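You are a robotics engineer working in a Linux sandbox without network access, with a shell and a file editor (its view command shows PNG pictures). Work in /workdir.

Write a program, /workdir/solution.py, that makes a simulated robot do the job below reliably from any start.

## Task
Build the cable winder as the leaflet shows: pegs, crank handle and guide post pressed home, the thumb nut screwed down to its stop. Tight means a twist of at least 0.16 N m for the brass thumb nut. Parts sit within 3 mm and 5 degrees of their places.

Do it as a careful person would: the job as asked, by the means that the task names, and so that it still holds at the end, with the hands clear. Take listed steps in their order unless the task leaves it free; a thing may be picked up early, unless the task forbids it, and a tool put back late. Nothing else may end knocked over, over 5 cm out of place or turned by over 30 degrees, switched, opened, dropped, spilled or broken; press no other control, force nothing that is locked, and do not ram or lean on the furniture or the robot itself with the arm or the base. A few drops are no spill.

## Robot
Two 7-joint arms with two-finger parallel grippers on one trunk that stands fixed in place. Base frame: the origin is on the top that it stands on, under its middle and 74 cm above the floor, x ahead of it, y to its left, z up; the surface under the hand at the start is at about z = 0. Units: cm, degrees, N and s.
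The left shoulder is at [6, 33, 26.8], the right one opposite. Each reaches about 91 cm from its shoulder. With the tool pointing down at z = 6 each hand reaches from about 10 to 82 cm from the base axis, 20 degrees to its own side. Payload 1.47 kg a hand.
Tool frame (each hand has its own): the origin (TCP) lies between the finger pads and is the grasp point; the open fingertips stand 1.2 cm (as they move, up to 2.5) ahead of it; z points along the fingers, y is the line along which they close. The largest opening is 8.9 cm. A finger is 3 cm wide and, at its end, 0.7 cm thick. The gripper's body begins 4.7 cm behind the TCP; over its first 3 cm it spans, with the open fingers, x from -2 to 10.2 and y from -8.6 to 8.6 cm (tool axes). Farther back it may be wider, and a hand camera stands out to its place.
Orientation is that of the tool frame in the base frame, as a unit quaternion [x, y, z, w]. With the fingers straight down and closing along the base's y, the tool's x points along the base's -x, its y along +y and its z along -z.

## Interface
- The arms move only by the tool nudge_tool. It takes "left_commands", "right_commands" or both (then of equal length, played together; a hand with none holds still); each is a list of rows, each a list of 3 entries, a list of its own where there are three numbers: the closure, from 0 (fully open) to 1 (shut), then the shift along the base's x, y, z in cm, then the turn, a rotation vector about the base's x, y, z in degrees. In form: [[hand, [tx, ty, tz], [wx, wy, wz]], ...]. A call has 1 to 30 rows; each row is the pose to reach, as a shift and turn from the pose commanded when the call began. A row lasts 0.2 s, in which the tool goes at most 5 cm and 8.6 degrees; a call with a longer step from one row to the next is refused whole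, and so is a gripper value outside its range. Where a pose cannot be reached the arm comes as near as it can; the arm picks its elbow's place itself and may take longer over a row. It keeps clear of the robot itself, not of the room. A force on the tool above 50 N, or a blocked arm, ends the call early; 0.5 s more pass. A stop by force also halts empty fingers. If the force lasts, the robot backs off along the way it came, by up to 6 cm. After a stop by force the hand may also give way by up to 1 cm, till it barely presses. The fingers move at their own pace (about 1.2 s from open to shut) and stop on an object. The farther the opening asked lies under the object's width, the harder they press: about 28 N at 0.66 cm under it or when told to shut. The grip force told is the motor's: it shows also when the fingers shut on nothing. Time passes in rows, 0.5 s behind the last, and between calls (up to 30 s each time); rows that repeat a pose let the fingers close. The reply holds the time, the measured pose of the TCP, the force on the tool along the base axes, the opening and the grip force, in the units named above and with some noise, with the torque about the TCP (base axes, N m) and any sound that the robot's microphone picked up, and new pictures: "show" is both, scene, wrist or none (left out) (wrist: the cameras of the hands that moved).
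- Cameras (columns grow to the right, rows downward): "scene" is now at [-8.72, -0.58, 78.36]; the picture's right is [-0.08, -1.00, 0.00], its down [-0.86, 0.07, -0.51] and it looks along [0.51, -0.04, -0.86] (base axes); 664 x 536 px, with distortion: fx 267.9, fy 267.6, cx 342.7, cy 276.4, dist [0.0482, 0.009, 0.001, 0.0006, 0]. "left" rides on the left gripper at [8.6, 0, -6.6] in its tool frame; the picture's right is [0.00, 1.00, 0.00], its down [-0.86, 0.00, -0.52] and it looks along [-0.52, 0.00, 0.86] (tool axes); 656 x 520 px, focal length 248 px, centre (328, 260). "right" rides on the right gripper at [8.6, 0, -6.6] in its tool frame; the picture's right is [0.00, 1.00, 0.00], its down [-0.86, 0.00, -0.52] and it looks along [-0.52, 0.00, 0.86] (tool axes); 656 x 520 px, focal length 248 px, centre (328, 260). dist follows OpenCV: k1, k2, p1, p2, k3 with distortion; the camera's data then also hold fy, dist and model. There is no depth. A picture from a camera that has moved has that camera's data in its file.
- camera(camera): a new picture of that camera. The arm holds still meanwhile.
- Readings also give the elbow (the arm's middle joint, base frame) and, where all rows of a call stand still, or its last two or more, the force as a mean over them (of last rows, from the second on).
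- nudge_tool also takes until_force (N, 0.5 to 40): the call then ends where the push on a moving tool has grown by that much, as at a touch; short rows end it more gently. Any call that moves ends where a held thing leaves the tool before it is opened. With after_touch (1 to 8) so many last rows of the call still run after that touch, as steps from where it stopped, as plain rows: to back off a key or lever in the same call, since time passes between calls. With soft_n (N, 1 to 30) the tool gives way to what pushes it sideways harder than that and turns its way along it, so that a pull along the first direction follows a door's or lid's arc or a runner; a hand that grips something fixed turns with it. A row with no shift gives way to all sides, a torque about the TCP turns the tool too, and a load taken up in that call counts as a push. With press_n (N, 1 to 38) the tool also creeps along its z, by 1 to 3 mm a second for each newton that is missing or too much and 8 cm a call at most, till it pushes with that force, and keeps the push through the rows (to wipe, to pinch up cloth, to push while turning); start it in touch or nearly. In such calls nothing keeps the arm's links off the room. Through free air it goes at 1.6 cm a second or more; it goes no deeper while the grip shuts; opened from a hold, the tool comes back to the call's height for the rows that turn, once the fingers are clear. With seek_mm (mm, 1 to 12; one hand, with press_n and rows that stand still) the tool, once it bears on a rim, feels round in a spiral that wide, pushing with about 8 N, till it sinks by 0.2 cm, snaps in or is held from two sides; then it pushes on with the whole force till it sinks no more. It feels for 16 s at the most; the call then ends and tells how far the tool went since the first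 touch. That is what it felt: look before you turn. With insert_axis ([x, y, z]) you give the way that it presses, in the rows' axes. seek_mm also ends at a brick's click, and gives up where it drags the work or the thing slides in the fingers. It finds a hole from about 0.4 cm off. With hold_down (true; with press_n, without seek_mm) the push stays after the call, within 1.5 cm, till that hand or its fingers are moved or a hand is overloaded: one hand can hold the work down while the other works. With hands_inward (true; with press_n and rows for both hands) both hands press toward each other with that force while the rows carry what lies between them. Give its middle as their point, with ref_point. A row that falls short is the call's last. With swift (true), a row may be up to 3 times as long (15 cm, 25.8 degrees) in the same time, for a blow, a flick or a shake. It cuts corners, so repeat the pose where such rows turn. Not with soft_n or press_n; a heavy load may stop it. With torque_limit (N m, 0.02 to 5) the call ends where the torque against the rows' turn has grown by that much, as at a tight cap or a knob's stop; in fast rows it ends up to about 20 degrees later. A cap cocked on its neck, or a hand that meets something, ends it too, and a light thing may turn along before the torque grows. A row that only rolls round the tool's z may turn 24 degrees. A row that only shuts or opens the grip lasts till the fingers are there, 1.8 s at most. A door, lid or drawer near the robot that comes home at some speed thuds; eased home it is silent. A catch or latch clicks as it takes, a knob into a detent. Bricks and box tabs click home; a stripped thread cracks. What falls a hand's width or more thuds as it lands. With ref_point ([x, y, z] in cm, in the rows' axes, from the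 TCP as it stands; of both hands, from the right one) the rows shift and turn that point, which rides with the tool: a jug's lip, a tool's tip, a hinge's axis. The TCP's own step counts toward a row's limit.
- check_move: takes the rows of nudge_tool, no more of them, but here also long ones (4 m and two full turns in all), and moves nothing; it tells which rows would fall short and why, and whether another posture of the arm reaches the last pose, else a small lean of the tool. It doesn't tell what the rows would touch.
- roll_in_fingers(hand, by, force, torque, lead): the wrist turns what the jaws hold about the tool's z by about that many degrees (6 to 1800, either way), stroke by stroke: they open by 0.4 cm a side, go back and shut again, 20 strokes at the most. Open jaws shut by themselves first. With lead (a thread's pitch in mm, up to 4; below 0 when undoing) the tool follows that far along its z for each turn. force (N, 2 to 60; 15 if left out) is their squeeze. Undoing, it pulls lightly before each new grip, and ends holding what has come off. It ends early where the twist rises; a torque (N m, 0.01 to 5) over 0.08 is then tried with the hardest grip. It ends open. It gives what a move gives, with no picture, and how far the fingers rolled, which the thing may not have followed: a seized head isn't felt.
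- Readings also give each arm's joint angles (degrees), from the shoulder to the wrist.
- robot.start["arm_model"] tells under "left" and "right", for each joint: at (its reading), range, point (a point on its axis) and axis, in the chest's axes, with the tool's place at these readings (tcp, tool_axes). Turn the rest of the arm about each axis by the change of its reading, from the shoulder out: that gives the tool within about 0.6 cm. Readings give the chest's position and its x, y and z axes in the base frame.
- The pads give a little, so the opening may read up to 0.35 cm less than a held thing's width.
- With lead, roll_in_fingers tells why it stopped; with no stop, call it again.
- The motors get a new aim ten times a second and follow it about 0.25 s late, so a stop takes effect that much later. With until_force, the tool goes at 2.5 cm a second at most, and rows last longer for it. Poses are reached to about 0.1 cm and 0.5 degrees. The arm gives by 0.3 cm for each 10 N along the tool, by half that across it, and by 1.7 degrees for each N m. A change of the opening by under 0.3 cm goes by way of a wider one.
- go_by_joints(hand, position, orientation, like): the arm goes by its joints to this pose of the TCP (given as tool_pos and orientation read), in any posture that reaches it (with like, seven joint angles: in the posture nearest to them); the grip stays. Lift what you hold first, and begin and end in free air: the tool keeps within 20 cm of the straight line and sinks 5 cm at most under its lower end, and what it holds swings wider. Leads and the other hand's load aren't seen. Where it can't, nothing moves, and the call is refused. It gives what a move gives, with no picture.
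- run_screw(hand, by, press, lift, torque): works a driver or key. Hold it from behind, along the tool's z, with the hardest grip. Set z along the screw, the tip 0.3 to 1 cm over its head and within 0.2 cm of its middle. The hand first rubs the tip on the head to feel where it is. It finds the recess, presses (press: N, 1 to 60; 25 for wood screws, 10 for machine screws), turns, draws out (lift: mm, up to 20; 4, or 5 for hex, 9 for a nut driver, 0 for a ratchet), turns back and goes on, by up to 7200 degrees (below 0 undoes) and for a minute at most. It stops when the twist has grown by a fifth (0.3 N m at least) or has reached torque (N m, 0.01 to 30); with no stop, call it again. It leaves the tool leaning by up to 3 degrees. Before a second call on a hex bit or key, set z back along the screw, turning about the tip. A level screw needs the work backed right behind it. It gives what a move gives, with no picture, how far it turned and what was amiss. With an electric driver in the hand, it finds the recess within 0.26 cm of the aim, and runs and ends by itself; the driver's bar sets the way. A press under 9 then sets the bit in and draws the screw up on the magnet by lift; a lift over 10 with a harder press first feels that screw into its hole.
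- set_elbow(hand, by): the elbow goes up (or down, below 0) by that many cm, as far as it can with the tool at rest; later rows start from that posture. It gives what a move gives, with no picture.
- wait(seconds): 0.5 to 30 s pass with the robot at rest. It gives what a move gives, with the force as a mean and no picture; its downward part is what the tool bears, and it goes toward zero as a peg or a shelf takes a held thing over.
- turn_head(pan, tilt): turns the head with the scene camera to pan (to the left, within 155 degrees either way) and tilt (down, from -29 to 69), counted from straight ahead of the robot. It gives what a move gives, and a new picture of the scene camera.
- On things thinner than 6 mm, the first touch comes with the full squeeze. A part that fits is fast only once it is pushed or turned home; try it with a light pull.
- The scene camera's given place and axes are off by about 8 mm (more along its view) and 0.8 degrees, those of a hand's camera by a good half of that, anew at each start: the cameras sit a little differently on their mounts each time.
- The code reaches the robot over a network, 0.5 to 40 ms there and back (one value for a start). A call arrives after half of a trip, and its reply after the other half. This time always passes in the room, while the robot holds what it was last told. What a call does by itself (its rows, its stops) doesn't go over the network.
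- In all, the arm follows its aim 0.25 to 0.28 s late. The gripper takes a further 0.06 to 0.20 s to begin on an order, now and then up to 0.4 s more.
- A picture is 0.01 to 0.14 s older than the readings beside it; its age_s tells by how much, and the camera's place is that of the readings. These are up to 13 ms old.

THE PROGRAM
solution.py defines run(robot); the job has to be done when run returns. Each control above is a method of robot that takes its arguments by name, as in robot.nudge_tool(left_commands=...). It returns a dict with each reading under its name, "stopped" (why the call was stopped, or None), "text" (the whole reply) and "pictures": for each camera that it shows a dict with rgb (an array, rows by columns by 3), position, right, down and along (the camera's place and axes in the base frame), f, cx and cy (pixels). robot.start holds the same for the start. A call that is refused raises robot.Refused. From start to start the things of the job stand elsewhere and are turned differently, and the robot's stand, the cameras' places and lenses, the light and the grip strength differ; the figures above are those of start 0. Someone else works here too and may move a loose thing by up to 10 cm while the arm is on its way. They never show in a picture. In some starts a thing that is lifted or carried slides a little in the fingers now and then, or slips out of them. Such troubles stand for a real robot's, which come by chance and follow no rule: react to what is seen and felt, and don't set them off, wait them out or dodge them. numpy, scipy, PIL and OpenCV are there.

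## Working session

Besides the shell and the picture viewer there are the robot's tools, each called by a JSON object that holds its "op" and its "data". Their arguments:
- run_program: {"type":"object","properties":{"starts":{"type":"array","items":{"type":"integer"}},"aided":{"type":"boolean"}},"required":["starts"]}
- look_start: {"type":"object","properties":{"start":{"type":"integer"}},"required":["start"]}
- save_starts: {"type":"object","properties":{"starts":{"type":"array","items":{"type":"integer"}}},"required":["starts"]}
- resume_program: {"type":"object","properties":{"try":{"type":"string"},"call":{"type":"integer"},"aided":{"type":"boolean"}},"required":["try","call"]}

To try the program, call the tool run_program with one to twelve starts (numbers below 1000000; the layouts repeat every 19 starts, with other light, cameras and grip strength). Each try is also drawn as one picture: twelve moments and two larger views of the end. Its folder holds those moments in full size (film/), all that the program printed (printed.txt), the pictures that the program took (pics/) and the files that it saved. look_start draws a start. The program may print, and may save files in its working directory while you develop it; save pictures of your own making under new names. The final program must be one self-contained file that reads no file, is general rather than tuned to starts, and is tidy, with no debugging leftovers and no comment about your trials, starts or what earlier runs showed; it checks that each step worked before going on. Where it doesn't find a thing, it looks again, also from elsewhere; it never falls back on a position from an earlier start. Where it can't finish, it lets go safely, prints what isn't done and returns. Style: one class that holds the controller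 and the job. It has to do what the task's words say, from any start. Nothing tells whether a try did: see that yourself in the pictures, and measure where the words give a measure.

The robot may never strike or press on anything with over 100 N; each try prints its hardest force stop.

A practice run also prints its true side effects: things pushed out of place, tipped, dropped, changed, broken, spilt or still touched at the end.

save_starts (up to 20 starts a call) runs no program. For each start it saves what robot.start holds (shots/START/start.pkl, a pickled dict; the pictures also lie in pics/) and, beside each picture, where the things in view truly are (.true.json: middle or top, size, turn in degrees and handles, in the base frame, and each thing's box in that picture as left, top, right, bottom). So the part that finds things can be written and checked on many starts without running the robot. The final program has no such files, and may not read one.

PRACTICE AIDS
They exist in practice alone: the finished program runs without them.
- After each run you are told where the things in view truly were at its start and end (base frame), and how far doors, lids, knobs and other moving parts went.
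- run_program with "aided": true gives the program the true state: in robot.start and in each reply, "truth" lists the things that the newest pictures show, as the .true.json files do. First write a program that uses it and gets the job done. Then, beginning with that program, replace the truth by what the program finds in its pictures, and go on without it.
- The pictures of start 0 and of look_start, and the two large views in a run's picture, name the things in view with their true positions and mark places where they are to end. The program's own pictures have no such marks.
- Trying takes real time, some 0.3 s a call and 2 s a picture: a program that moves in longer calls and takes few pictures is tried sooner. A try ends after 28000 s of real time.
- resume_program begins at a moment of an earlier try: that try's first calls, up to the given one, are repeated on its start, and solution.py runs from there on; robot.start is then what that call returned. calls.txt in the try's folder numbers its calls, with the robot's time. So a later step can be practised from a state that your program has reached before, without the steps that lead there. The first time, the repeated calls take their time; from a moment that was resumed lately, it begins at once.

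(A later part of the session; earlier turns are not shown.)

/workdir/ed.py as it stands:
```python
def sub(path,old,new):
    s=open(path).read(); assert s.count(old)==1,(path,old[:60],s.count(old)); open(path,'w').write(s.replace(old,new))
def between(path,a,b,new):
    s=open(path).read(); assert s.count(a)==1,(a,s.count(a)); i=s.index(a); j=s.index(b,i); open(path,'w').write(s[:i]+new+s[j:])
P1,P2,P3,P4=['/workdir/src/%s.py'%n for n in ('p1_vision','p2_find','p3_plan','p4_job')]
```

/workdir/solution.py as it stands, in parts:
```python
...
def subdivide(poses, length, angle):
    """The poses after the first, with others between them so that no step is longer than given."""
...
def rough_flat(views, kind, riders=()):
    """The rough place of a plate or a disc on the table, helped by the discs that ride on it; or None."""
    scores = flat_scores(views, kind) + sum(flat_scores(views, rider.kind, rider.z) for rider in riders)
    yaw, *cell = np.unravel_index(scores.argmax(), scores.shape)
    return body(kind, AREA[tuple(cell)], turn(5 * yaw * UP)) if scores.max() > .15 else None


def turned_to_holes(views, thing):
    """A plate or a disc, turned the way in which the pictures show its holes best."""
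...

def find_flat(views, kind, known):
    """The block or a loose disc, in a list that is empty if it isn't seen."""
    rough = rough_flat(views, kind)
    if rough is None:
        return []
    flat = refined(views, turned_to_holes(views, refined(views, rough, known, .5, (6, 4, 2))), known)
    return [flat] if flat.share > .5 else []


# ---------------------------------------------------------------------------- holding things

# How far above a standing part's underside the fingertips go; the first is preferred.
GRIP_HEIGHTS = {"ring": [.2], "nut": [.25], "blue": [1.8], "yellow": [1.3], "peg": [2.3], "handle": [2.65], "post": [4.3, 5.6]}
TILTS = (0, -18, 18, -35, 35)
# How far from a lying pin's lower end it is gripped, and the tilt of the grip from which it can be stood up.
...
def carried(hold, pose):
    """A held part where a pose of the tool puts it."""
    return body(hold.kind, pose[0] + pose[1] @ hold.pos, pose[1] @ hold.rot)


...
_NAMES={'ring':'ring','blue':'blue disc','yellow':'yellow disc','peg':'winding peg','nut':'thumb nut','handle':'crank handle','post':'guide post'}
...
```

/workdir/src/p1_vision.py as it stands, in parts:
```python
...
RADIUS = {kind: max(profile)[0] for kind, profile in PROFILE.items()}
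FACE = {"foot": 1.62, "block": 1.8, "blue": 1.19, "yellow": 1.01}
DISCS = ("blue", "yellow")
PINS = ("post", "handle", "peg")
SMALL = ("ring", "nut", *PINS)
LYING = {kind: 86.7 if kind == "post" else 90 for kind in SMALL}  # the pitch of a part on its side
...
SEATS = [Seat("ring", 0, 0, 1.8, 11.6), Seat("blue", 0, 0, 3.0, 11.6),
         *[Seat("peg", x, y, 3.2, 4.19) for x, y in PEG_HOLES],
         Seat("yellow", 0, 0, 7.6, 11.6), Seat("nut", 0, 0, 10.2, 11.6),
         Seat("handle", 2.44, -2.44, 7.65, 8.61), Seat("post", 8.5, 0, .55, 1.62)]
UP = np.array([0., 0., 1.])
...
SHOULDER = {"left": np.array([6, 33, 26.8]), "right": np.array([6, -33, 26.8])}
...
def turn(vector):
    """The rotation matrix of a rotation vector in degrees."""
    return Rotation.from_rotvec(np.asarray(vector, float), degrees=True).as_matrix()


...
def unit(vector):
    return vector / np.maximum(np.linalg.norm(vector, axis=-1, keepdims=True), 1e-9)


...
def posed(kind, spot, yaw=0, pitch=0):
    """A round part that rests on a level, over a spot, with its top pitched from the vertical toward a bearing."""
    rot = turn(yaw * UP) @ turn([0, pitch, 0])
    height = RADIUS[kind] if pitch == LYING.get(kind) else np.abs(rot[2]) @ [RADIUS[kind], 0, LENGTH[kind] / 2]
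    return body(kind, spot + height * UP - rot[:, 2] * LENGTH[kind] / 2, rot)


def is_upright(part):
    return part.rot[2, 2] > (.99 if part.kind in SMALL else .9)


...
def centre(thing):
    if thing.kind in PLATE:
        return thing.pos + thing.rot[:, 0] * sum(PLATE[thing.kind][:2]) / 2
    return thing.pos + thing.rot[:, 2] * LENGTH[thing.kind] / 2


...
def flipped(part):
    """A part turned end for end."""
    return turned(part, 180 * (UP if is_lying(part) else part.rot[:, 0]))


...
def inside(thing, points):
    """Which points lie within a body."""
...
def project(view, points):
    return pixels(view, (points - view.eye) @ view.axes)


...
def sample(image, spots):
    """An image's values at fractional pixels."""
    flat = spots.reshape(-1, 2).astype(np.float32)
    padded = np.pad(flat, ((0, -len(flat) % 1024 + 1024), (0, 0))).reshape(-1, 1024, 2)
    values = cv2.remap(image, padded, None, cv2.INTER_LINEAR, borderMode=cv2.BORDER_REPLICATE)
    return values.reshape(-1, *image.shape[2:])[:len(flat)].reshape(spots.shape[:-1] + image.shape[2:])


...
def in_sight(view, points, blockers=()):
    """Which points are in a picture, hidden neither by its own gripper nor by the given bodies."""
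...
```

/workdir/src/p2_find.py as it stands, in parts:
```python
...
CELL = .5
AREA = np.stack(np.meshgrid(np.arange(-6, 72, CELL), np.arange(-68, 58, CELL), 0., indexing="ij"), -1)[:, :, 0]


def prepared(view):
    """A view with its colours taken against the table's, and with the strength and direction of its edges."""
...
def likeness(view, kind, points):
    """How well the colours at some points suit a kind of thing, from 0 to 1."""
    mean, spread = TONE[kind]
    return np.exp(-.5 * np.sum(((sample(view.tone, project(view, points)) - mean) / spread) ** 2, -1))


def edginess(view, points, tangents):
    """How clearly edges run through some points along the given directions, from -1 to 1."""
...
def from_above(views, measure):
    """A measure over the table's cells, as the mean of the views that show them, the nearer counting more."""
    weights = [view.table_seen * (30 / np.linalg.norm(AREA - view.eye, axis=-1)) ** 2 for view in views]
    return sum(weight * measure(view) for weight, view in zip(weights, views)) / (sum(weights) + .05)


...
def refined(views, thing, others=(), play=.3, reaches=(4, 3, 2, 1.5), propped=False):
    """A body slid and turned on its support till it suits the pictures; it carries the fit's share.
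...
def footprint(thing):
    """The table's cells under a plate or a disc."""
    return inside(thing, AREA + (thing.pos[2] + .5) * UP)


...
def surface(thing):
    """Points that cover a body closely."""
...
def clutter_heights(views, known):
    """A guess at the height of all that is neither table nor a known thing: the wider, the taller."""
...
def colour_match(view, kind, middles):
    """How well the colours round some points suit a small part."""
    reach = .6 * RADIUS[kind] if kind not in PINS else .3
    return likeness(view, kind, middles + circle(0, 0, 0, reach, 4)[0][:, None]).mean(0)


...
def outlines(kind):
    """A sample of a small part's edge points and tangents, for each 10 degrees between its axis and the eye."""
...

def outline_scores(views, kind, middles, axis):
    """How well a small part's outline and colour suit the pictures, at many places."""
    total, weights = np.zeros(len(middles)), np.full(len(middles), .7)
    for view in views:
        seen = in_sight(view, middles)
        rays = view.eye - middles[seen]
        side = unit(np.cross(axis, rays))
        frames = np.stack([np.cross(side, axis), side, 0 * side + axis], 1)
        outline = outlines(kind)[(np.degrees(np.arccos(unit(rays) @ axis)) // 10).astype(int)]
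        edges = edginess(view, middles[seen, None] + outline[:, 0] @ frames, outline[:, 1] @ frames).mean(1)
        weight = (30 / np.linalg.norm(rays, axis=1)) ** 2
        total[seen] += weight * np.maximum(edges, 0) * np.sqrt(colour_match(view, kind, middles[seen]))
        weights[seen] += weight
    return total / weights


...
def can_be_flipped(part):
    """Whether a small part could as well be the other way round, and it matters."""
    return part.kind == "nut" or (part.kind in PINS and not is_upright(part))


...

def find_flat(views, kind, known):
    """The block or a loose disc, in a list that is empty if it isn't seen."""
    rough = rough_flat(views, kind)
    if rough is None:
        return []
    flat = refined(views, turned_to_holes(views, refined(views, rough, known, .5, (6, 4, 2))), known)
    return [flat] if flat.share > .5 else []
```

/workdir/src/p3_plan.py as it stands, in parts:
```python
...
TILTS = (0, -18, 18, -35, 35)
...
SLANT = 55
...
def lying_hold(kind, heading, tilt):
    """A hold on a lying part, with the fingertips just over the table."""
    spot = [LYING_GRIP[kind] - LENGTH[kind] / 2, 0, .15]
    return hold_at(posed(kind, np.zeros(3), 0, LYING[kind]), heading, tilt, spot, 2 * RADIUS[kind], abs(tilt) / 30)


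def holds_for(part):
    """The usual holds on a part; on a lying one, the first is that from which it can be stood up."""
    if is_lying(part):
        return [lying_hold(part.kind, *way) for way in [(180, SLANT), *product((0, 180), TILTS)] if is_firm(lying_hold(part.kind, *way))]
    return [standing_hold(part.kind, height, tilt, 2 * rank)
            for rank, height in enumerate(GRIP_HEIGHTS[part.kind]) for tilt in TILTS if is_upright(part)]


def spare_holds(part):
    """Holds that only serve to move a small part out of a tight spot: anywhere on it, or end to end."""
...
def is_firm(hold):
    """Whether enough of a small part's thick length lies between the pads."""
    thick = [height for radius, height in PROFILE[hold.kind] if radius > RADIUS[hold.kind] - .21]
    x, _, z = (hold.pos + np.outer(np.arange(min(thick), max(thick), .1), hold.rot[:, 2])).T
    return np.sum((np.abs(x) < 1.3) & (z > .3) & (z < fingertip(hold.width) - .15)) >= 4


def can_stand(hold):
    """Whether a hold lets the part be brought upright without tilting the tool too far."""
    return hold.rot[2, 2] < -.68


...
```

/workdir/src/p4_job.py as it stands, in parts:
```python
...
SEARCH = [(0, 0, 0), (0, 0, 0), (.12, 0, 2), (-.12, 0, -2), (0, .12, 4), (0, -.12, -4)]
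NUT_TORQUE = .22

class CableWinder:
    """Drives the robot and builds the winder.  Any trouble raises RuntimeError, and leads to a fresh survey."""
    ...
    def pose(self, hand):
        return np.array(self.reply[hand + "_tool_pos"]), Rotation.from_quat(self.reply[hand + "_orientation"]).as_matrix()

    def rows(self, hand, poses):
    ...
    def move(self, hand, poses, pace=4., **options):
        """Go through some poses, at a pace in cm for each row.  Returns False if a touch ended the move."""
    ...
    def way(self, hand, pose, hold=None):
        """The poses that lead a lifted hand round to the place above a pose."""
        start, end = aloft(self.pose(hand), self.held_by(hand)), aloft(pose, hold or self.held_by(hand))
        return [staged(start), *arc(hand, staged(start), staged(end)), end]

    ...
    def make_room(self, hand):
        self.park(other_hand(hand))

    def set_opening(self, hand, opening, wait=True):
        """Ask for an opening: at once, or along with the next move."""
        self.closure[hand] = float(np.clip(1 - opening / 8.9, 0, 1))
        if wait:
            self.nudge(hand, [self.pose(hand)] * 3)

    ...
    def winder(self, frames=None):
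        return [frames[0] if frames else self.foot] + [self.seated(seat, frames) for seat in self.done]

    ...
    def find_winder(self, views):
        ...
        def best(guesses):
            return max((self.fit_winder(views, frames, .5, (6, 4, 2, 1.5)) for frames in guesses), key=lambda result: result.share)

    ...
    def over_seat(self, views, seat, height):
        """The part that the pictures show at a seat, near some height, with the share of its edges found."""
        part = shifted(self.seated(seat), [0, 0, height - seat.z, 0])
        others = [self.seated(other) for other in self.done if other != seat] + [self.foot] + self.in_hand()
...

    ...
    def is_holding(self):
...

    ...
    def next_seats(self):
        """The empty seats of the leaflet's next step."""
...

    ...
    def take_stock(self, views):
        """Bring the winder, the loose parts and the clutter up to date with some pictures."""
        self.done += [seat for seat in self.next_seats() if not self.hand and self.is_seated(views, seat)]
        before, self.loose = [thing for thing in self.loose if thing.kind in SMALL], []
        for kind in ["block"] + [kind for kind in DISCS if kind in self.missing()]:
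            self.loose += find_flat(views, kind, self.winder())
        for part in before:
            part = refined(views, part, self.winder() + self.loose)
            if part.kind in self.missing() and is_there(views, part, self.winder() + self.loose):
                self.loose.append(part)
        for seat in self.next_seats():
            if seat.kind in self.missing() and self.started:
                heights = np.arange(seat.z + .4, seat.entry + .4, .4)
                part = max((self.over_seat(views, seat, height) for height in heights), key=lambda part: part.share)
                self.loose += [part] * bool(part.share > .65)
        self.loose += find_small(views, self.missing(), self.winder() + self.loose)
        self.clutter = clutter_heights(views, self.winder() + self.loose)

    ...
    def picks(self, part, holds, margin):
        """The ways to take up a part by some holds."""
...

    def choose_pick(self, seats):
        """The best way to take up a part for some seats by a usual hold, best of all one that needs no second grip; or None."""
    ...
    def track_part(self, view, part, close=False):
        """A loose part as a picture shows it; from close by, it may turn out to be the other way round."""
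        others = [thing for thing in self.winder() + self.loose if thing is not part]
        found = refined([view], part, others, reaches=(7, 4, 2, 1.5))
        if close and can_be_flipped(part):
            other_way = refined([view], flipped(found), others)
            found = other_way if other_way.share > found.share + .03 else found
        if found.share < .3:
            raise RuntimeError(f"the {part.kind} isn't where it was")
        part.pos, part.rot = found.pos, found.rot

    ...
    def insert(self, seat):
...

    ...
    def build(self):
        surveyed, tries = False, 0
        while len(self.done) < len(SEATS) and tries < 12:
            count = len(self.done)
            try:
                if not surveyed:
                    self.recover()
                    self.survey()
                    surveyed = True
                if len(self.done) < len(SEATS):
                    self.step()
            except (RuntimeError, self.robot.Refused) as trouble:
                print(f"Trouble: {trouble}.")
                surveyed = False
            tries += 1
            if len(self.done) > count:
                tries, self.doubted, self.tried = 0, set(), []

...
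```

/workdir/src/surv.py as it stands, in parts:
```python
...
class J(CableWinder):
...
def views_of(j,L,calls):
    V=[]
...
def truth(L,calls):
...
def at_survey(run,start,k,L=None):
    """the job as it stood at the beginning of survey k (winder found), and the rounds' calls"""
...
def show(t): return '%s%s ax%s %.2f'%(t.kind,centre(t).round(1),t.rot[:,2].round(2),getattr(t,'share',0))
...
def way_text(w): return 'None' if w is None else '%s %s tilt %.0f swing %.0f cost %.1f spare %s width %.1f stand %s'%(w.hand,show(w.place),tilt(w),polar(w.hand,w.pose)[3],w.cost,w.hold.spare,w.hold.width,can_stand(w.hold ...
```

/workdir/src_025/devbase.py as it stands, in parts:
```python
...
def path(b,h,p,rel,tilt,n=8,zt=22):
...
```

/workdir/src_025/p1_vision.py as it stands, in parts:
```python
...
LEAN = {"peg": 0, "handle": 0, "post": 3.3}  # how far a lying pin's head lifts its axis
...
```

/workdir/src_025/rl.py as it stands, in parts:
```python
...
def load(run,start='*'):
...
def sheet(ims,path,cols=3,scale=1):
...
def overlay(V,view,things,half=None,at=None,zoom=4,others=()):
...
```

```bash
cd /workdir && cat > /tmp/e1.py <<'EOF'
from ed import *
between(P2,'def outline_scores(','def find_flat(','''def ridge(view, middles, along, across):
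    """Whether a picture is brighter along some stretches than on both sides of them, from 0 to 1."""
    lines = middles + np.outer([-1, 0, 1], along)[:, None]
    left, middle, right = (sample(view.tone, project(view, lines + side * across))[..., 0] for side in (-1, 0, 1))
    return np.clip(np.mean(middle - np.maximum(left, right), 0) / .1, 0, 1)


def outline_scores(views, kind, middles, axis):
    """How well a small part's outline and colour suit the pictures, at many places.

    A peg has the table's colour; one that has fallen over shows by the light along its back.
    """
    total, weights = np.zeros(len(middles)), np.full(len(middles), .7)
    for view in views:
        seen = in_sight(view, middles)
        rays = view.eye - middles[seen]
        side = unit(np.cross(axis, rays))
        frames = np.stack([np.cross(side, axis), side, 0 * side + axis], 1)
        outline = outlines(kind)[(np.degrees(np.arccos(unit(rays) @ axis)) // 10).astype(int)]
        edges = edginess(view, middles[seen, None] + outline[:, 0] @ frames, outline[:, 1] @ frames).mean(1)
        if kind == "peg" and axis[2] < .5:
            edges *= ridge(view, middles[seen], 1.1 * axis, .75 * side)
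        weight = (30 / np.linalg.norm(rays, axis=1)) ** 2
        total[seen] += weight * np.maximum(edges, 0) * np.sqrt(colour_match(view, kind, middles[seen]))
        weights[seen] += weight
    return total / weights


def candidates(views, kind, cells, level, pitch):
    """Likely places of a small part that rests with a pitch at a level, over some cells."""
    middles = AREA + centre(posed(kind, level * UP, 0, pitch))
    promise = cells * from_above(views, lambda view: likeness(view, kind, middles) * sample(view.busy, project(view, middles)))
    cells = promise > np.sort(promise, None)[-300 if kind != "peg" else -1000 if pitch else -15000]
    cells = cv2.resize(cv2.dilate(np.uint8(cells), None), None, fx=2, fy=2, interpolation=cv2.INTER_NEAREST) > 0
    middles = middles[0, 0] + (np.argwhere(cells) - .5) @ np.eye(2, 3) * CELL / 2
    yaws = [0] if pitch == 0 else range(0, 180, 10) if pitch == 90 else range(0, 360, 15)
    scores = np.array([outline_scores(views, kind, middles, posed(kind, UP, yaw, pitch).rot[:, 2]) for yaw in yaws])
    best = np.zeros(cells.shape)
    best[cells] = scores.max(0)
    peaks = ((best == cv2.dilate(best, np.ones((5, 5)))) * (best - cv2.GaussianBlur(best, (0, 0), 4)))[cells]
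    return [posed(kind, [*middles[index, :2], level], yaws[scores[:, index].argmax()], pitch)
            for index in np.argsort(-peaks)[:12 if kind == "peg" else 4] if peaks[index] > .03]


def either_way(views, part, others, bias=0., propped=False):
    """A fitted small part, turned end for end if that matters and suits the pictures better."""
    if part.share < .3 or not (part.kind == "nut" or (part.kind in PINS and not is_upright(part))):
        return part
    other_way = refined(views, flipped(part), others, propped=propped)
    return other_way if other_way.share > part.share + bias else part


def is_there(views, part, others):
    """Whether a fitted small part has more edges than chance gives, the right colour, and room among the other things."""
    middle = centre(part)[None]
    colours = [colour_match(view, part.kind, middle)[0] for view in views if in_sight(view, middle)[0]]
    clash = any(inside(other, middle)[0] or (other.kind != "block" and inside(other, surface(part)).mean() > .2)
                or (other.kind in SMALL and np.linalg.norm(centre(other) - middle) < 1.2) for other in others)
    return part.count > 60 and part.share > .48 + 1.3 / np.sqrt(part.count) and max(colours, default=0) > .35 and not clash


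def find_small(views, wanted, known):
    """The wanted small parts: on the table, in the block's holes, on a flat thing, or propped up on its edge."""
    flats = [thing for thing in known if thing.kind in FACE]
    tops = [(footprint(flat), flat.pos[2] + FACE[flat.kind]) for flat in flats]
    holes = [(footprint(flat), .85) for flat in flats if flat.kind == "block"]
    covered = np.any([cells for cells, _ in tops], 0)
    table = [((clutter_heights(views, known) < 7) & ~covered, 0)]
    edges = [((distance_transform_edt(~covered) * CELL < 3.5) & (distance_transform_edt(covered) * CELL < 1.5), 0)]
    found, missing = [], list(wanted)
    for supports, pitch in ((table + holes, 0), (table, 90), (tops, 0), (tops, 90), (edges, 72), (edges, 55), (edges, 35)):
        for (cells, level), kind in product(supports, SMALL):
            others, propped = known + found, supports is edges
            fitted = [either_way(views, refined(views, guess, others, propped=propped), others, propped=propped)
                      for guess in (candidates(views, kind, cells, level, pitch) if kind in missing else [])]
            for part in sorted(fitted, key=lambda part: -part.share):
                if kind in missing and is_there(views, part, known + found):
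                    found.append(part)
                    missing.remove(kind)
    return found


''')
sub(P4,'''        if close and can_be_flipped(part):
            other_way = refined([view], flipped(found), others)
            found = other_way if other_way.share > found.share + .03 else found
''','''        if close:
            found = either_way([view], found, others, bias=.03)
''')
EOF
PYTHONPATH=/workdir python3 /tmp/e1.py; grep -n "LYING" src/p*.py
```

```text
src/p1_vision.py:47:LYING = {kind: 86.7 if kind == "post" else 90 for kind in SMALL}  # the pitch of a part on its side
src/p1_vision.py:93:    height = RADIUS[kind] if pitch == LYING.get(kind) else np.abs(rot[2]) @ [RADIUS[kind], 0, LENGTH[kind] / 2]
src/p3_plan.py:10:LYING_GRIP = {"ring": 1.3, "nut": 1.4, "peg": 3.4, "handle": 3.8, "post": 6.1}
src/p3_plan.py:40:    spot = [LYING_GRIP[kind] - LENGTH[kind] / 2, 0, .15]
src/p3_plan.py:41:    return hold_at(posed(kind, np.zeros(3), 0, LYING[kind]), heading, tilt, spot, 2 * RADIUS[kind], abs(tilt) / 30)
src/p3_plan.py:82:    return posed(hold.kind, spot, yaw, 0 if can_stand(hold) else LYING[hold.kind])
```

```bash
cd /workdir && cat > /tmp/e2.py <<'EOF'
from ed import *
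sub(P1,'''LYING = {kind: 86.7 if kind == "post" else 90 for kind in SMALL}  # the pitch of a part on its side
''','''LEAN = {("post", 90): 86.7}  # a lying post rests on its thick head, so its pitch is a little less
''')
sub(P1,'''    rot = turn(yaw * UP) @ turn([0, pitch, 0])
    height = RADIUS[kind] if pitch == LYING.get(kind) else''','''    rot = turn(yaw * UP) @ turn([0, LEAN.get((kind, pitch), pitch), 0])
    height = RADIUS[kind] if pitch == 90 else''')
sub(P3,'np.zeros(3), 0, LYING[kind])','np.zeros(3), 0, 90)')
sub(P3,'0 if can_stand(hold) else LYING[hold.kind])','0 if can_stand(hold) else 90)')
sub(P2,'''    yaws = [0] if pitch == 0 else range(0, 180, 10) if pitch == 90 else range(0, 360, 15)
''','''    yaws = range(0, 360 if pitch else 1, 10)
''')
sub(P2,'-1000 if pitch','-700 if pitch')
sub(P3,'''        return [lying_hold(part.kind, *way) for way in [(180, SLANT), *product((0, 180), TILTS)] if is_firm(lying_hold(part.kind, *way))]
''','''        holds = [lying_hold(part.kind, heading, tilt) for heading, tilt in [(180, SLANT), *product((0, 180), TILTS)]]
        return list(filter(is_firm, holds))
''')
EOF
PYTHONPATH=/workdir python3 /tmp/e2.py; cat > t33.py <<'EOF'
# true finds and best false shares, with everything else known
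import sys; sys.path.insert(0,'/workdir/src')
from surv import *
import p2_find as F
cases=pickle.load(open('v/lying_cases.pkl','rb'))
N={'ring':'ring','peg':'winding peg','nut':'thumb nut','handle':'crank handle','post':'guide post'}
for run,start,k,T in cases[int(sys.argv[1])::2]:
    j,L,rounds=at_survey(run,start,k); V=views_of(j,L,rounds[0]); t0=time.time()
    j.take_stock(V); TT=truth(L,rounds[0]); out=[]
    for p in j.loose:
        if p.kind in SMALL:
            t=min([t for t in TT if N[p.kind] in t['name']],key=lambda t:np.linalg.norm(centre(p)-t['centre']),default=None)
            d=np.linalg.norm(centre(p)-t['centre']) if t else 99; a=np.degrees(np.arccos(np.clip(p.rot[2,2],-1,1)))
            if d>.4 or t['tilt']>10 or (abs(a-t['tilt'])>10 and p.kind!='ring'): out.append('%s d %.1f tilt %.0f/%s share %.2f/%d'%(p.kind,d,a,t and t['tilt'],p.share,p.count))
    print(run,start,k,'missing',j.missing(),out,'%.0fs'%(time.time()-t0))
    pickle.dump((j.correction,j.winder()+j.loose,rounds[0]),open(f'v/all_{run}_{start}_{k}.pkl','wb'))
EOF
export OMP_NUM_THREADS=1 OPENBLAS_NUM_THREADS=1; (python3 -u t33.py 0 > v/a.txt 2>&1 &  python3 -u t33.py 1 > v/b.txt 2>&1; wait); cat v/a.txt v/b.txt
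```

```text
19 17 0 missing [] ['peg d 0.1 tilt 90/90 share 0.70/524'] 28s
19 5 2 missing [] ['post d 0.1 tilt 87/86 share 0.77/618'] 8s
21 16 1 missing [] ['peg d 0.1 tilt 90/90 share 0.69/500'] 28s
21 22 0 missing [] ['post d 0.0 tilt 87/86 share 0.79/401'] 17s
21 24 3 missing [] ['post d 0.1 tilt 87/86 share 0.73/603'] 10s
21 36 0 missing [] ['peg d 0.1 tilt 90/90 share 0.65/531'] 43s
24 21 2 missing [] ['peg d 0.0 tilt 90/90 share 0.66/566'] 23s
24 34 0 missing [] ['peg d 0.1 tilt 90/90 share 0.73/302'] 34s
25 39 2 missing [] ['peg d 0.1 tilt 90/90 share 0.67/586'] 33s
25 39 6 missing [] ['post d 0.1 tilt 58/59 share 0.84/687'] 35s
25 42 2 missing [] ['peg d 0.1 tilt 90/90 share 0.61/665'] 36s
25 45 3 missing [] ['peg d 0.0 tilt 90/90 share 0.65/433'] 42s
25 46 3 missing [] ['nut d 0.1 tilt 90/90 share 0.75/624'] 8s
19 5 1 missing [] ['post d 0.0 tilt 87/86 share 0.77/633'] 10s
21 15 0 missing [] ['peg d 0.1 tilt 90/90 share 0.71/250'] 28s
21 17 0 missing [] ['peg d 0.0 tilt 90/90 share 0.67/545'] 29s
21 24 2 missing [] ['post d 0.2 tilt 87/86 share 0.75/722'] 8s
21 34 0 missing [] ['peg d 0.1 tilt 90/90 share 0.71/303'] 44s
21 36 1 missing [] ['peg d 0.1 tilt 90/90 share 0.66/529', 'peg d 37.0 tilt 90/0 share 0.56/403'] 25s
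24 21 3 missing [] ['peg d 0.1 tilt 90/90 share 0.69/671'] 25s
25 38 1 missing [] ['peg d 0.1 tilt 90/90 share 0.57/514'] 34s
25 39 4 missing [] ['peg d 0.0 tilt 90/90 share 0.64/480'] 31s
25 41 0 missing [] ['post d 0.0 tilt 87/86 share 0.84/454'] 16s
25 44 1 missing [] ['ring d 0.0 tilt 0/180 share 0.83/558', 'peg d 0.1 tilt 90/90 share 0.68/412'] 37s
25 46 2 missing [] ['peg d 0.0 tilt 90/90 share 0.70/625'] 45s
25 47 2 missing [] ['peg d 0.1 tilt 90/90 share 0.65/567'] 25s
```

```bash
cd /workdir && cat > t34.py <<'EOF'
import sys; sys.path.insert(0,'/workdir/src')
from surv import *
import rl
run,start,k=21,36,1
j=J(R); j.correction,known,calls=pickle.load(open(f'v/all_{run}_{start}_{k}.pkl','rb')); L=load(run,start); V=views_of(j,L,calls)
ims=[]
for p in [t for t in known if t.kind=='peg' and not is_upright(t)]:
    print(show(p))
    near=sorted(V,key=lambda v:np.linalg.norm(v.eye-centre(p))+100*(not in_sight(v,centre(p)[None])[0]))
    ims+=[rl.overlay(M,v,[p],half=60) for v in near[:4]]
rl.sheet(ims,'v/fp.png',4,.6)
EOF
python3 t34.py
```

```text
peg[33.1 -9.9  0.7] ax[-0.02  1.    0.  ] 0.66
peg[10.4 29.9  0.7] ax[0.72 0.69 0.  ] 0.56
```

View /workdir/v/fp.png

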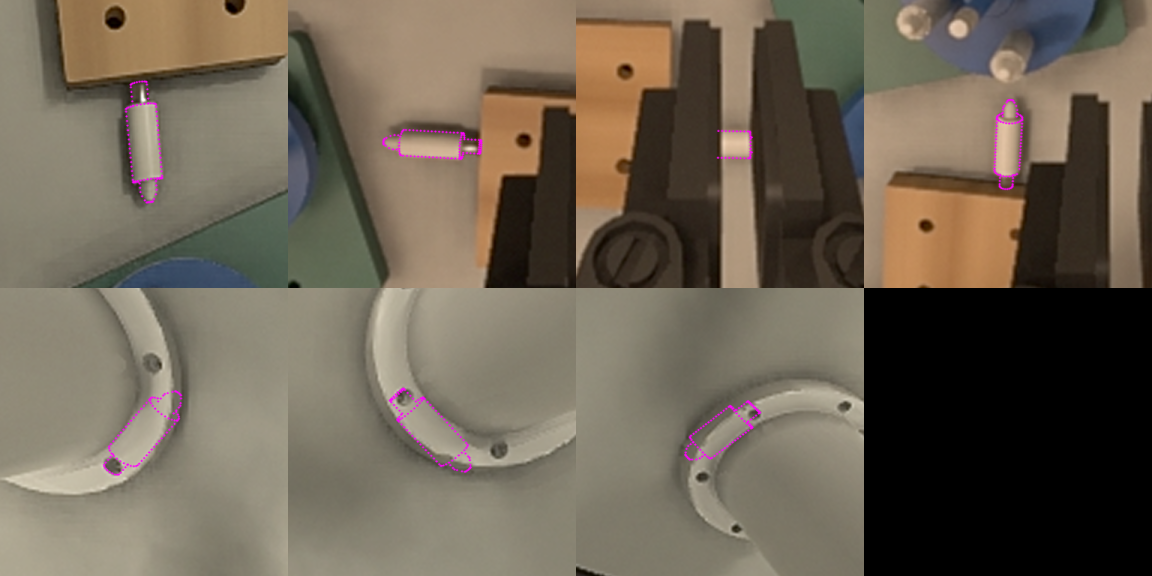

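```bash
cd /workdir && cat > /tmp/e3.py <<'EOF'
from ed import *
between(P2,'def find_small(','def find_flat(','''def resting_places(views, known):
    """Cells, level and pitch of a small part on the table, in the block's holes, on a flat thing or propped on its edge."""
    flats = [thing for thing in known if thing.kind in FACE]
    tops = [(footprint(flat), flat.pos[2] + FACE[flat.kind]) for flat in flats]
    holes = [(footprint(flat), .85) for flat in flats if flat.kind == "block"]
    covered = np.any([cells for cells, _ in tops], 0)
    table = [((clutter_heights(views, known) < 7) & ~covered & ~UNDER_ROBOT, 0)]
    edges = [((distance_transform_edt(~covered) * CELL < 3.5) & (distance_transform_edt(covered) * CELL < 1.5), 0)]
    ways = (table + holes, 0), (table, 90), (tops, 0), (tops, 90), (edges, 72), (edges, 55), (edges, 35)
    return [(cells, level, pitch) for supports, pitch in ways for cells, level in supports]


def find_small(views, wanted, known, earlier):
    """The wanted small parts, at their earlier places or anywhere else.  A weak match counts only if no better one turns up."""
    def accept(least):
        for part in sorted(fitted, key=lambda part: -part.share):
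            if part.kind in missing and part.share > least and is_there(views, part, known + found):
                found.append(part)
                missing.remove(part.kind)

    found, missing, fitted = [], list(wanted), [refined(views, part, known) for part in earlier]
    accept(.62)
    for (cells, level, pitch), kind in product(resting_places(views, known), SMALL):
        others, propped = known + found, 0 < pitch < 90
        for guess in candidates(views, kind, cells, level, pitch) if kind in missing else []:
            fitted.append(either_way(views, refined(views, guess, others, propped=propped), others, propped=propped))
        accept(.62)
    accept(0)
    return found


''')
sub(P2,'''[:, :, 0]

''','''[:, :, 0]
UNDER_ROBOT = np.any([np.linalg.norm(AREA[..., :2] - base[:2], axis=-1) < 7 for base in (UP, *SHOULDER.values())], 0)

''')
between(P4,'        before, self.loose = [thing','        self.clutter = clutter_heights','''        earlier, self.loose = [thing for thing in self.loose if thing.kind in SMALL], []
        for kind in ["block"] + [kind for kind in DISCS if kind in self.missing()]:
            self.loose += find_flat(views, kind, self.winder())
        for seat in self.next_seats() if self.started and not self.hand else []:
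            heights = np.arange(seat.z + .4, seat.entry + .4, .4)
            part = max((self.over_seat(views, seat, height) for height in heights), key=lambda part: part.share)
            self.loose += [part] * bool(part.share > .65 and seat.kind in self.missing())
        self.loose += find_small(views, self.missing(), self.winder() + self.loose, earlier)
''')
EOF
PYTHONPATH=/workdir python3 /tmp/e3.py; grep -n "def take_stock" -A16 src/p4_job.py
```

```text
265:    def take_stock(self, views):
266-        """Bring the winder, the loose parts and the clutter up to date with some pictures."""
267-        self.done += [seat for seat in self.next_seats() if not self.hand and self.is_seated(views, seat)]
268-        earlier, self.loose = [thing for thing in self.loose if thing.kind in SMALL], []
269-        for kind in ["block"] + [kind for kind in DISCS if kind in self.missing()]:
270-            self.loose += find_flat(views, kind, self.winder())
271-        for seat in self.next_seats() if self.started and not self.hand else []:
272-            heights = np.arange(seat.z + .4, seat.entry + .4, .4)
273-            part = max((self.over_seat(views, seat, height) for height in heights), key=lambda part: part.share)
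274-            self.loose += [part] * bool(part.share > .65 and seat.kind in self.missing())
275-        self.loose += find_small(views, self.missing(), self.winder() + self.loose, earlier)
276-        self.clutter = clutter_heights(views, self.winder() + self.loose)
277-
278-    def survey(self):
279-        """Find the winder and all parts; what the first round of looks misses is sought from other places."""
280-        if self.lost:
281-            self.spot_foot()
```

```bash
cd /workdir && cat > /tmp/e4.py <<'EOF'
from ed import *
between(P4,'        earlier, self.loose = [thing','        self.loose += find_small','''        gone = self.missing() if self.started else []
        earlier, self.loose = [thing for thing in self.loose if thing.kind in SMALL], []
        for kind in ["block"] + [kind for kind in DISCS if kind in self.missing()]:
            self.loose += find_flat(views, kind, self.winder())
        for seat in self.next_seats():
            if seat.kind in gone and seat.kind in self.missing():
                heights = np.arange(seat.z + .4, seat.entry + .4, .4)
                part = max((self.over_seat(views, seat, height) for height in heights), key=lambda part: part.share)
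                self.loose += [part] * bool(part.share > .65)
''')
EOF
PYTHONPATH=/workdir python3 /tmp/e4.py; cat > t35.py <<'EOF'
# best false matches over all resting places, with everything known
import sys; sys.path.insert(0,'/workdir/src')
from surv import *
for path in sorted(glob.glob('v/all_*.pkl'))[int(sys.argv[1])::4]:
    run,start,k=map(int,re.findall(r'\d+',path))
    j=J(R); j.correction,known,calls=pickle.load(open(path,'rb')); V=views_of(j,load(run,start),calls); t0=time.time()
    if (run,start,k)==(21,36,1): continue
    out=[]; P=resting_places(V,known)
    for kind in SMALL:
        F=[]
        for cells,level,pitch in P:
            for g in candidates(V,kind,cells,level,pitch):
                p=either_way(V,refined(V,g,known,propped=0<pitch<90),known,propped=0<pitch<90); m=p.share-.48-1.3/np.sqrt(max(p.count,1))
                s=p.share; p.share=1
                if is_there(V,p,known): F.append((m,s,p.count,level,pitch,centre(p).round(1).tolist()))
        if F: m=max(F); out.append('%s %+.2f (%.2f/%d lvl %.1f pitch %d %s)'%(kind,*m))
    print(run,start,k,'%.0fs'%(time.time()-t0),'; '.join(out))
EOF
export OMP_NUM_THREADS=1 OPENBLAS_NUM_THREADS=1; (python3 -u t35.py 0 > v/a.txt 2>&1 &  python3 -u t35.py 1 > v/b.txt 2>&1; wait); cat v/a.txt v/b.txt
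```

```text
Still running in the background as job /tmp/bash_jobs.1000/25224a9bdc54 (pid 5073).
```

```bash
cd /workdir && cat v/a.txt v/b.txt
```

```text
19 17 0 286s ring -0.29 (0.25/369 lvl 0.0 pitch 90 [32.8, 14.5, 1.4]); nut -0.24 (0.30/459 lvl 1.0 pitch 90 [32.4, 21.9, 2.5]); post -0.12 (0.42/470 lvl 0.0 pitch 55 [38.5, 0.5, 2.2]); handle -0.30 (0.25/397 lvl 0.0 pitch 90 [15.5, -19.5, 0.8]); peg -0.08 (0.47/281 lvl 0.0 pitch 90 [54.0, 26.2, 0.7])
21 16 1 265s nut -0.22 (0.32/452 lvl 1.0 pitch 90 [36.0, 11.5, 2.5]); post -0.15 (0.39/400 lvl 0.0 pitch 90 [32.0, -20.8, 0.9]); handle -0.14 (0.40/365 lvl 0.0 pitch 90 [39.3, -22.0, 0.8]); peg -0.02 (0.58/113 lvl 1.6 pitch 90 [21.5, 1.9, 2.3])
21 24 3 274s nut -0.10 (0.50/116 lvl 4.2 pitch 90 [25.3, -39.0, 5.6]); post -0.20 (0.35/444 lvl 4.2 pitch 90 [26.6, -35.0, 5.1]); handle -0.20 (0.35/328 lvl 0.0 pitch 55 [11.4, -35.0, 2.0]); peg -0.06 (0.47/778 lvl 0.0 pitch 90 [52.8, -20.6, 0.7])
24 21 2 276s nut -0.23 (0.31/368 lvl 0.0 pitch 55 [34.5, 25.1, 1.9]); post -0.11 (0.43/428 lvl 0.0 pitch 90 [31.9, -16.4, 0.9]); handle -0.30 (0.25/310 lvl 0.0 pitch 90 [36.0, -25.3, 0.8]); peg -0.15 (0.40/440 lvl 0.0 pitch 90 [46.9, 20.7, 0.7])
19 5 1 282s ring -0.28 (0.28/264 lvl 1.6 pitch 90 [20.4, -30.9, 3.0]); nut -0.05 (0.57/78 lvl 4.2 pitch 0 [24.1, -38.6, 4.9]); post -0.16 (0.38/475 lvl 0.0 pitch 90 [30.2, -1.3, 0.9]); handle -0.23 (0.33/324 lvl 1.6 pitch 0 [13.0, -34.6, 4.3]); peg -0.04 (0.57/99 lvl 0.0 pitch 90 [-0.4, 32.6, 0.7])
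21 17 0 263s nut -0.28 (0.25/506 lvl 1.0 pitch 90 [39.5, 21.9, 2.5]); post -0.15 (0.39/446 lvl 0.0 pitch 72 [38.3, 1.6, 1.9]); handle -0.33 (0.22/376 lvl 0.0 pitch 90 [15.5, -19.8, 0.8]); peg -0.08 (0.48/284 lvl 0.0 pitch 90 [54.1, 26.1, 0.7])
21 34 0 277s ring -0.18 (0.36/379 lvl 0.0 pitch 90 [16.9, -2.5, 1.4]); nut -0.22 (0.31/643 lvl 0.0 pitch 72 [26.7, 18.5, 2.3]); post -0.11 (0.46/237 lvl 0.0 pitch 72 [25.3, -26.7, 1.7]); handle -0.30 (0.24/489 lvl 0.0 pitch 90 [41.3, -17.9, 0.8]); peg -0.14 (0.40/467 lvl 0.0 pitch 72 [6.8, 27.5, 1.1])
24 21 3 283s nut -0.24 (0.31/359 lvl 0.0 pitch 55 [34.6, 25.1, 1.8]); post -0.01 (0.62/79 lvl 0.0 pitch 0 [62.9, -54.0, 3.6]); handle -0.32 (0.23/350 lvl 0.0 pitch 90 [35.5, -24.3, 0.8]); peg -0.10 (0.48/157 lvl 1.6 pitch 0 [15.7, -4.4, 4.3])
```

```bash
cd /workdir && kill -- -$(cat /tmp/bash_jobs.1000/25224a9bdc54/pid); cat > /tmp/e5.py <<'EOF'
from ed import *
between(P2,'def is_there(','    middle = centre(part)[None]','''def evidence(part):
    """By how much a fitted part's share of edges lies above what chance can give."""
    return part.share - .48 - 1.3 / np.sqrt(part.count) if part.count > 60 else -1


def is_plausible(views, part, others):
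    """Whether a fitted small part has the right colour, and room among the other things."""
''')
sub(P2,'return part.count > 60 and part.share > .48 + 1.3 / np.sqrt(part.count) and max(','return max(')
sub(P2,'''        for part in sorted(fitted, key=lambda part: -part.share):
            if part.kind in missing and part.share > least and is_there(views, part, known + found):''','''        for part in sorted(fitted, key=evidence, reverse=True):
            if part.kind in missing and evidence(part) > least and is_plausible(views, part, known + found):''')
s=open(P2).read().replace('accept(.62)','accept(.08)'); open(P2,'w').write(s)
s=open(P2).read(); i=s.index('def find_flat(')
open(P2,'w').write(s[:i]+'''def find_flat(views, kind, known):
    """The block or a loose disc, in a list that is empty if it isn't seen.  A disc may have fallen onto something."""
    rough = rough_flat(views, kind)
    if rough is None:
        return []
    flat = refined(views, rough, known, .5, (6, 4, 2))
    if flat.share < .6 and kind in DISCS:
        guesses = [posed(kind, rough.pos + level * UP) for level in (.8, 1.7)]
        guesses += [posed(kind, rough.pos, yaw, pitch) for yaw in range(0, 360, 45) for pitch in (10, 20)]
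        fitted = [refined(views, guess, known, .8, (10, 7, 4, 3, 2), propped=True) for guess in guesses]
        flat = max([flat] + [disc for disc in fitted if disc.share > flat.share + .1], key=lambda disc: disc.share)
    flat = refined(views, turned_to_holes(views, flat), known)
    return [flat] if flat.share > .5 else []
''')
EOF
PYTHONPATH=/workdir python3 /tmp/e5.py; grep -n "is_there" src/p*.py; cat > src/drop2.txt <<'EOF'
# ---- recovery test: lets go of the discs near the foot's edge, unknown to the job
import random as _rnd
_travel=CableWinder.travel
_drops={}
def _dropping(s,hand,pose):
    key=len(s.done)
    if s.hand==hand and s.is_holding() and key not in _drops and s.hold.kind in DISCS:
        _drops[key]=1
        s.make_room(hand); s.parked.discard(hand)
        steps=subdivide([s.pose(hand),*s.way(hand,pose)],1,3); reach=_rnd.uniform(6,10.5) if s.hold.kind=='blue' else _rnd.uniform(7,11)
        far=[i for i,p in enumerate(steps) if np.linalg.norm((centre(carried(s.hold,p))-s.foot.pos)[:2])>reach]
        if far:
            s.move(hand,steps[:far[-1]+1][::-3][::-1],3.01); c=s.closure[hand]
            s.set_opening(hand,s.hold.width+.7); s.set_opening(hand,8.9*(1-c)); at=s.pose(hand)[0]
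            s.robot.wait(seconds=2); s.reply=s.robot.nudge_tool(**s.rows(hand,[s.pose(hand)]),show='both')
            print('DROPPED',s.hold.kind,'at',at,[(np.array(t['centre']),t['tilt']) for t in s.reply.get('truth') or [] if _NAMES[s.hold.kind] in t['name']])
            raise RuntimeError('test drop')
    return _travel(s,hand,pose)
CableWinder.travel=_dropping
_step=CableWinder.step
def _short(s):
    if len(s.done)>=7: raise SystemError('enough')
    _step(s)
CableWinder.step=_short
EOF
sed -i 's/while len(self.done) < len(SEATS) and tries < 12:/while len(self.done) < len(SEATS) and tries < TRIES:/; s/^NUT_TORQUE = .22/NUT_TORQUE = .22\nTRIES = 12  # for each part/' src/p4_job.py; echo "TRIES=4" >> src/drop2.txt; python3 build.py src/drop2.txt; python3 -m pyflakes solution.py 2>&1 | head
```

```text
1662 lines
python3.13: No module named pyflakes
```

```bash
cd /workdir && cat > t36.py <<'EOF'
import sys; sys.path.insert(0,'/workdir/src')
from surv import *
for run,start in ((24,16),(24,35),(21,14)):
    j,L,rounds=at_survey(run,start,0); V=views_of(j,L,rounds[0]); j.take_stock(V)
    print('== start',start,'missing',j.missing())
    j.loose=[t for t in j.loose if t.kind not in('ring','blue')]; j.done=SEATS[:2]
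    for i in range(4):
        seats=j.next_seats(); w=j.choose_pick(seats)
        if w is None:
            ways=sorted([way for part in j.loose if part.kind=='peg' for way in j.picks(part,spare_holds(part),.8)],key=lambda w:w.cost)
            for w in ways[:8][::-1]: print('     ',way_text(w),centre(w.hold),w.pose[0])
        print('  ',way_text(w)); j.loose=[t for t in j.loose if t is not w.place]; j.done=j.done+[seats[0]]
EOF
timeout 570 python3 -u t36.py; grep -n "^PICK\|^SET_DOWN\|^MOUNT" runs/024_start16/printed.txt | cut -c1-150
```

```text
== start 16 missing []
   right peg[ 42.6 -28.6   2.6] ax[-0.  0.  1.] 0.75 tilt -0 swing 83 cost 0.0 spare False width 1.4 stand True
   left peg[38.1 -2.2  2.6] ax[-0.  0.  1.] 0.76 tilt 0 swing 33 cost 0.0 spare False width 1.4 stand True
   left peg[  8.5 -19.3   2.6] ax[0. 0. 1.] 0.80 tilt -0 swing 27 cost 0.0 spare False width 1.4 stand True
      left peg[ 13.5 -27.2   2.6] ax[0. 0. 1.] 0.84 tilt -35 swing 126 cost 3.0 spare True width 1.4 stand True [-0.33  0.    3.43] [ 15.11 -25.59   5.26]
      left peg[ 13.5 -27.2   2.6] ax[0. 0. 1.] 0.84 tilt -35 swing 111 cost 2.8 spare True width 1.4 stand True [-0.33  0.    3.43] [ 15.46 -26.06   5.26]
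      left peg[ 13.5 -27.2   2.6] ax[0. 0. 1.] 0.84 tilt 35 swing -69 cost 2.8 spare True width 1.4 stand True [0.33 0.   3.43] [ 15.46 -26.06   5.26]
      right peg[ 13.5 -27.2   2.6] ax[0. 0. 1.] 0.84 tilt -35 swing -6 cost 2.8 spare True width 1.4 stand True [-0.33  0.    3.43] [ 15.46 -26.06   5.26]
      right peg[ 13.5 -27.2   2.6] ax[0. 0. 1.] 0.84 tilt -35 swing 6 cost 2.7 spare True width 1.4 stand True [-0.33  0.    3.43] [ 15.11 -25.59   5.26]
      left peg[ 13.5 -27.2   2.6] ax[0. 0. 1.] 0.84 tilt 35 swing -54 cost 2.7 spare True width 1.4 stand True [0.33 0.   3.43] [ 15.11 -25.59   5.26]
      left peg[ 13.5 -27.2   2.6] ax[0. 0. 1.] 0.84 tilt -18 swing 126 cost 2.4 spare True width 1.4 stand True [-0.98  0.    3.01] [ 14.84 -25.86   5.2 ]
      left peg[ 13.5 -27.2   2.6] ax[0. 0. 1.] 0.84 tilt -18 swing 111 cost 2.3 spare True width 1.4 stand True [-0.98  0.    3.01] [ 15.14 -26.25   5.2 ]
   left peg[ 13.5 -27.2   2.6] ax[0. 0. 1.] 0.84 tilt -18 swing 111 cost 2.3 spare True width 1.4 stand True
== start 35 missing []
   right peg[ 42.6 -28.7   2.6] ax[0. 0. 1.] 0.67 tilt -0 swing 83 cost 0.0 spare False width 1.4 stand True
   left peg[38.1 -2.2  2.6] ax[0. 0. 1.] 0.70 tilt -0 swing 33 cost 0.0 spare False width 1.4 stand True
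   left peg[  8.4 -19.4   2.6] ax[0. 0. 1.] 0.74 tilt -0 swing 27 cost 0.0 spare False width 1.4 stand True
      left peg[ 13.5 -27.2   2.6] ax[ 0. -0.  1.] 0.77 tilt -35 swing 126 cost 3.0 spare True width 1.4 stand True [-0.33 -0.    3.43] [ 15.09 -25.62   5.26]
      left peg[ 13.5 -27.2   2.6] ax[ 0. -0.  1.] 0.77 tilt 35 swing -69 cost 2.8 spare True width 1.4 stand True [0.33 0.   3.43] [ 15.45 -26.08   5.26]
      left peg[ 13.5 -27.2   2.6] ax[ 0. -0.  1.] 0.77 tilt -35 swing 111 cost 2.8 spare True width 1.4 stand True [-0.33 -0.    3.43] [ 15.45 -26.08   5.26]
      right peg[ 13.5 -27.2   2.6] ax[ 0. -0.  1.] 0.77 tilt -35 swing -6 cost 2.8 spare True width 1.4 stand True [-0.33 -0.    3.43] [ 15.45 -26.08   5.26]
      right peg[ 13.5 -27.2   2.6] ax[ 0. -0.  1.] 0.77 tilt -35 swing 6 cost 2.8 spare True width 1.4 stand True [-0.33 -0.    3.43] [ 15.09 -25.62   5.26]
      left peg[ 13.5 -27.2   2.6] ax[ 0. -0.  1.] 0.77 tilt 35 swing -54 cost 2.8 spare True width 1.4 stand True [0.33 0.   3.43] [ 15.09 -25.62   5.26]
      left peg[ 13.5 -27.2   2.6] ax[ 0. -0.  1.] 0.77 tilt -18 swing 126 cost 2.4 spare True width 1.4 stand True [-0.98 -0.    3.01] [ 14.83 -25.88   5.2 ]
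      left peg[ 13.5 -27.2   2.6] ax[ 0. -0.  1.] 0.77 tilt -18 swing 111 cost 2.3 spare True width 1.4 stand True [-0.98 -0.    3.01] [ 15.12 -26.27   5.2 ]
   left peg[ 13.5 -27.2   2.6] ax[ 0. -0.  1.] 0.77 tilt -18 swing 111 cost 2.3 spare True width 1.4 stand True
== start 14 missing []
   left peg[ 19.5 -11.9   2.6] ax[-0.  0.  1.] 0.83 tilt -0 swing -32 cost 0.0 spare False width 1.4 stand True
   left peg[ 22.6 -18.5   2.6] ax[-0. -0.  1.] 0.77 tilt 0 swing 57 cost 0.0 spare False width 1.4 stand True
   left peg[ 11.4 -15.8   2.6] ax[0. 0. 1.] 0.79 tilt 0 swing -96 cost 0.0 spare False width 1.4 stand True
   left peg[ 16.4 -27.1   2.6] ax[0. 0. 1.] 0.72 tilt -0 swing 110 cost 1.2 spare False width 1.4 stand True
29:PICK left ring at [30.08  1.59 -0.  ] tilt 0 swing 53 cost 0.0
43:MOUNT left ring at [19.03  2.29  4.9 ] tilt -1 swing 52 cost 1.2
65:PICK left blue at [23.34 23.39 -0.  ] tilt -18 swing -25 cost 0.0
79:MOUNT left blue at [19.03  2.33  3.  ] tilt -19 swing -8 cost 0.3
103:PICK left peg at [38.09 -2.18  0.  ] tilt 0 swing 33 cost 0.0
117:MOUNT left peg at [21.62  0.78  3.2 ] tilt 0 swing 34 cost 0.9
142:PICK right peg at [ 42.62 -28.61   0.  ] tilt 0 swing 68 cost 0.0
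157:MOUNT right peg at [16.51  4.02  3.2 ] tilt 0 swing 72 cost 0.7
183:PICK right peg at [  8.45 -19.31  -0.  ] tilt -35 swing -19 cost 0.0
198:MOUNT right peg at [20.95  4.6   3.2 ] tilt -35 swing -17 cost 1.0
222:PICK left peg at [ 13.52 -27.18   0.  ] tilt -35 swing 111 cost 1.9
237:MOUNT left peg at [17.13 -0.1   3.2 ] tilt -35 swing -55 cost 4.7
260:PICK left yellow at [37.98 14.82  0.  ] tilt -18 swing 75 cost 0.0
275:MOUNT left yellow at [19.11  2.38  7.6 ] tilt -18 swing -14 cost 0.5
299:PICK left nut at [33.2  -6.53 -0.  ] tilt 0 swing 85 cost 0.0
314:MOUNT left nut at [19.04  2.35 11.  ] tilt -1 swing 88 cost 0.0
344:PICK right handle at [ 37.51 -23.29  -0.  ] tilt 0 swing 28 cost 0.0
358:MOUNT right handle at [19.03  6.13  7.65] tilt 1 swing 20 cost 0.9
381:PICK right post at [34.43 -0.2   0.  ] tilt 0 swing 86 cost 0.0
395:MOUNT right post at [11.57  6.38  0.55] tilt -0 swing 87 cost 0.0
```

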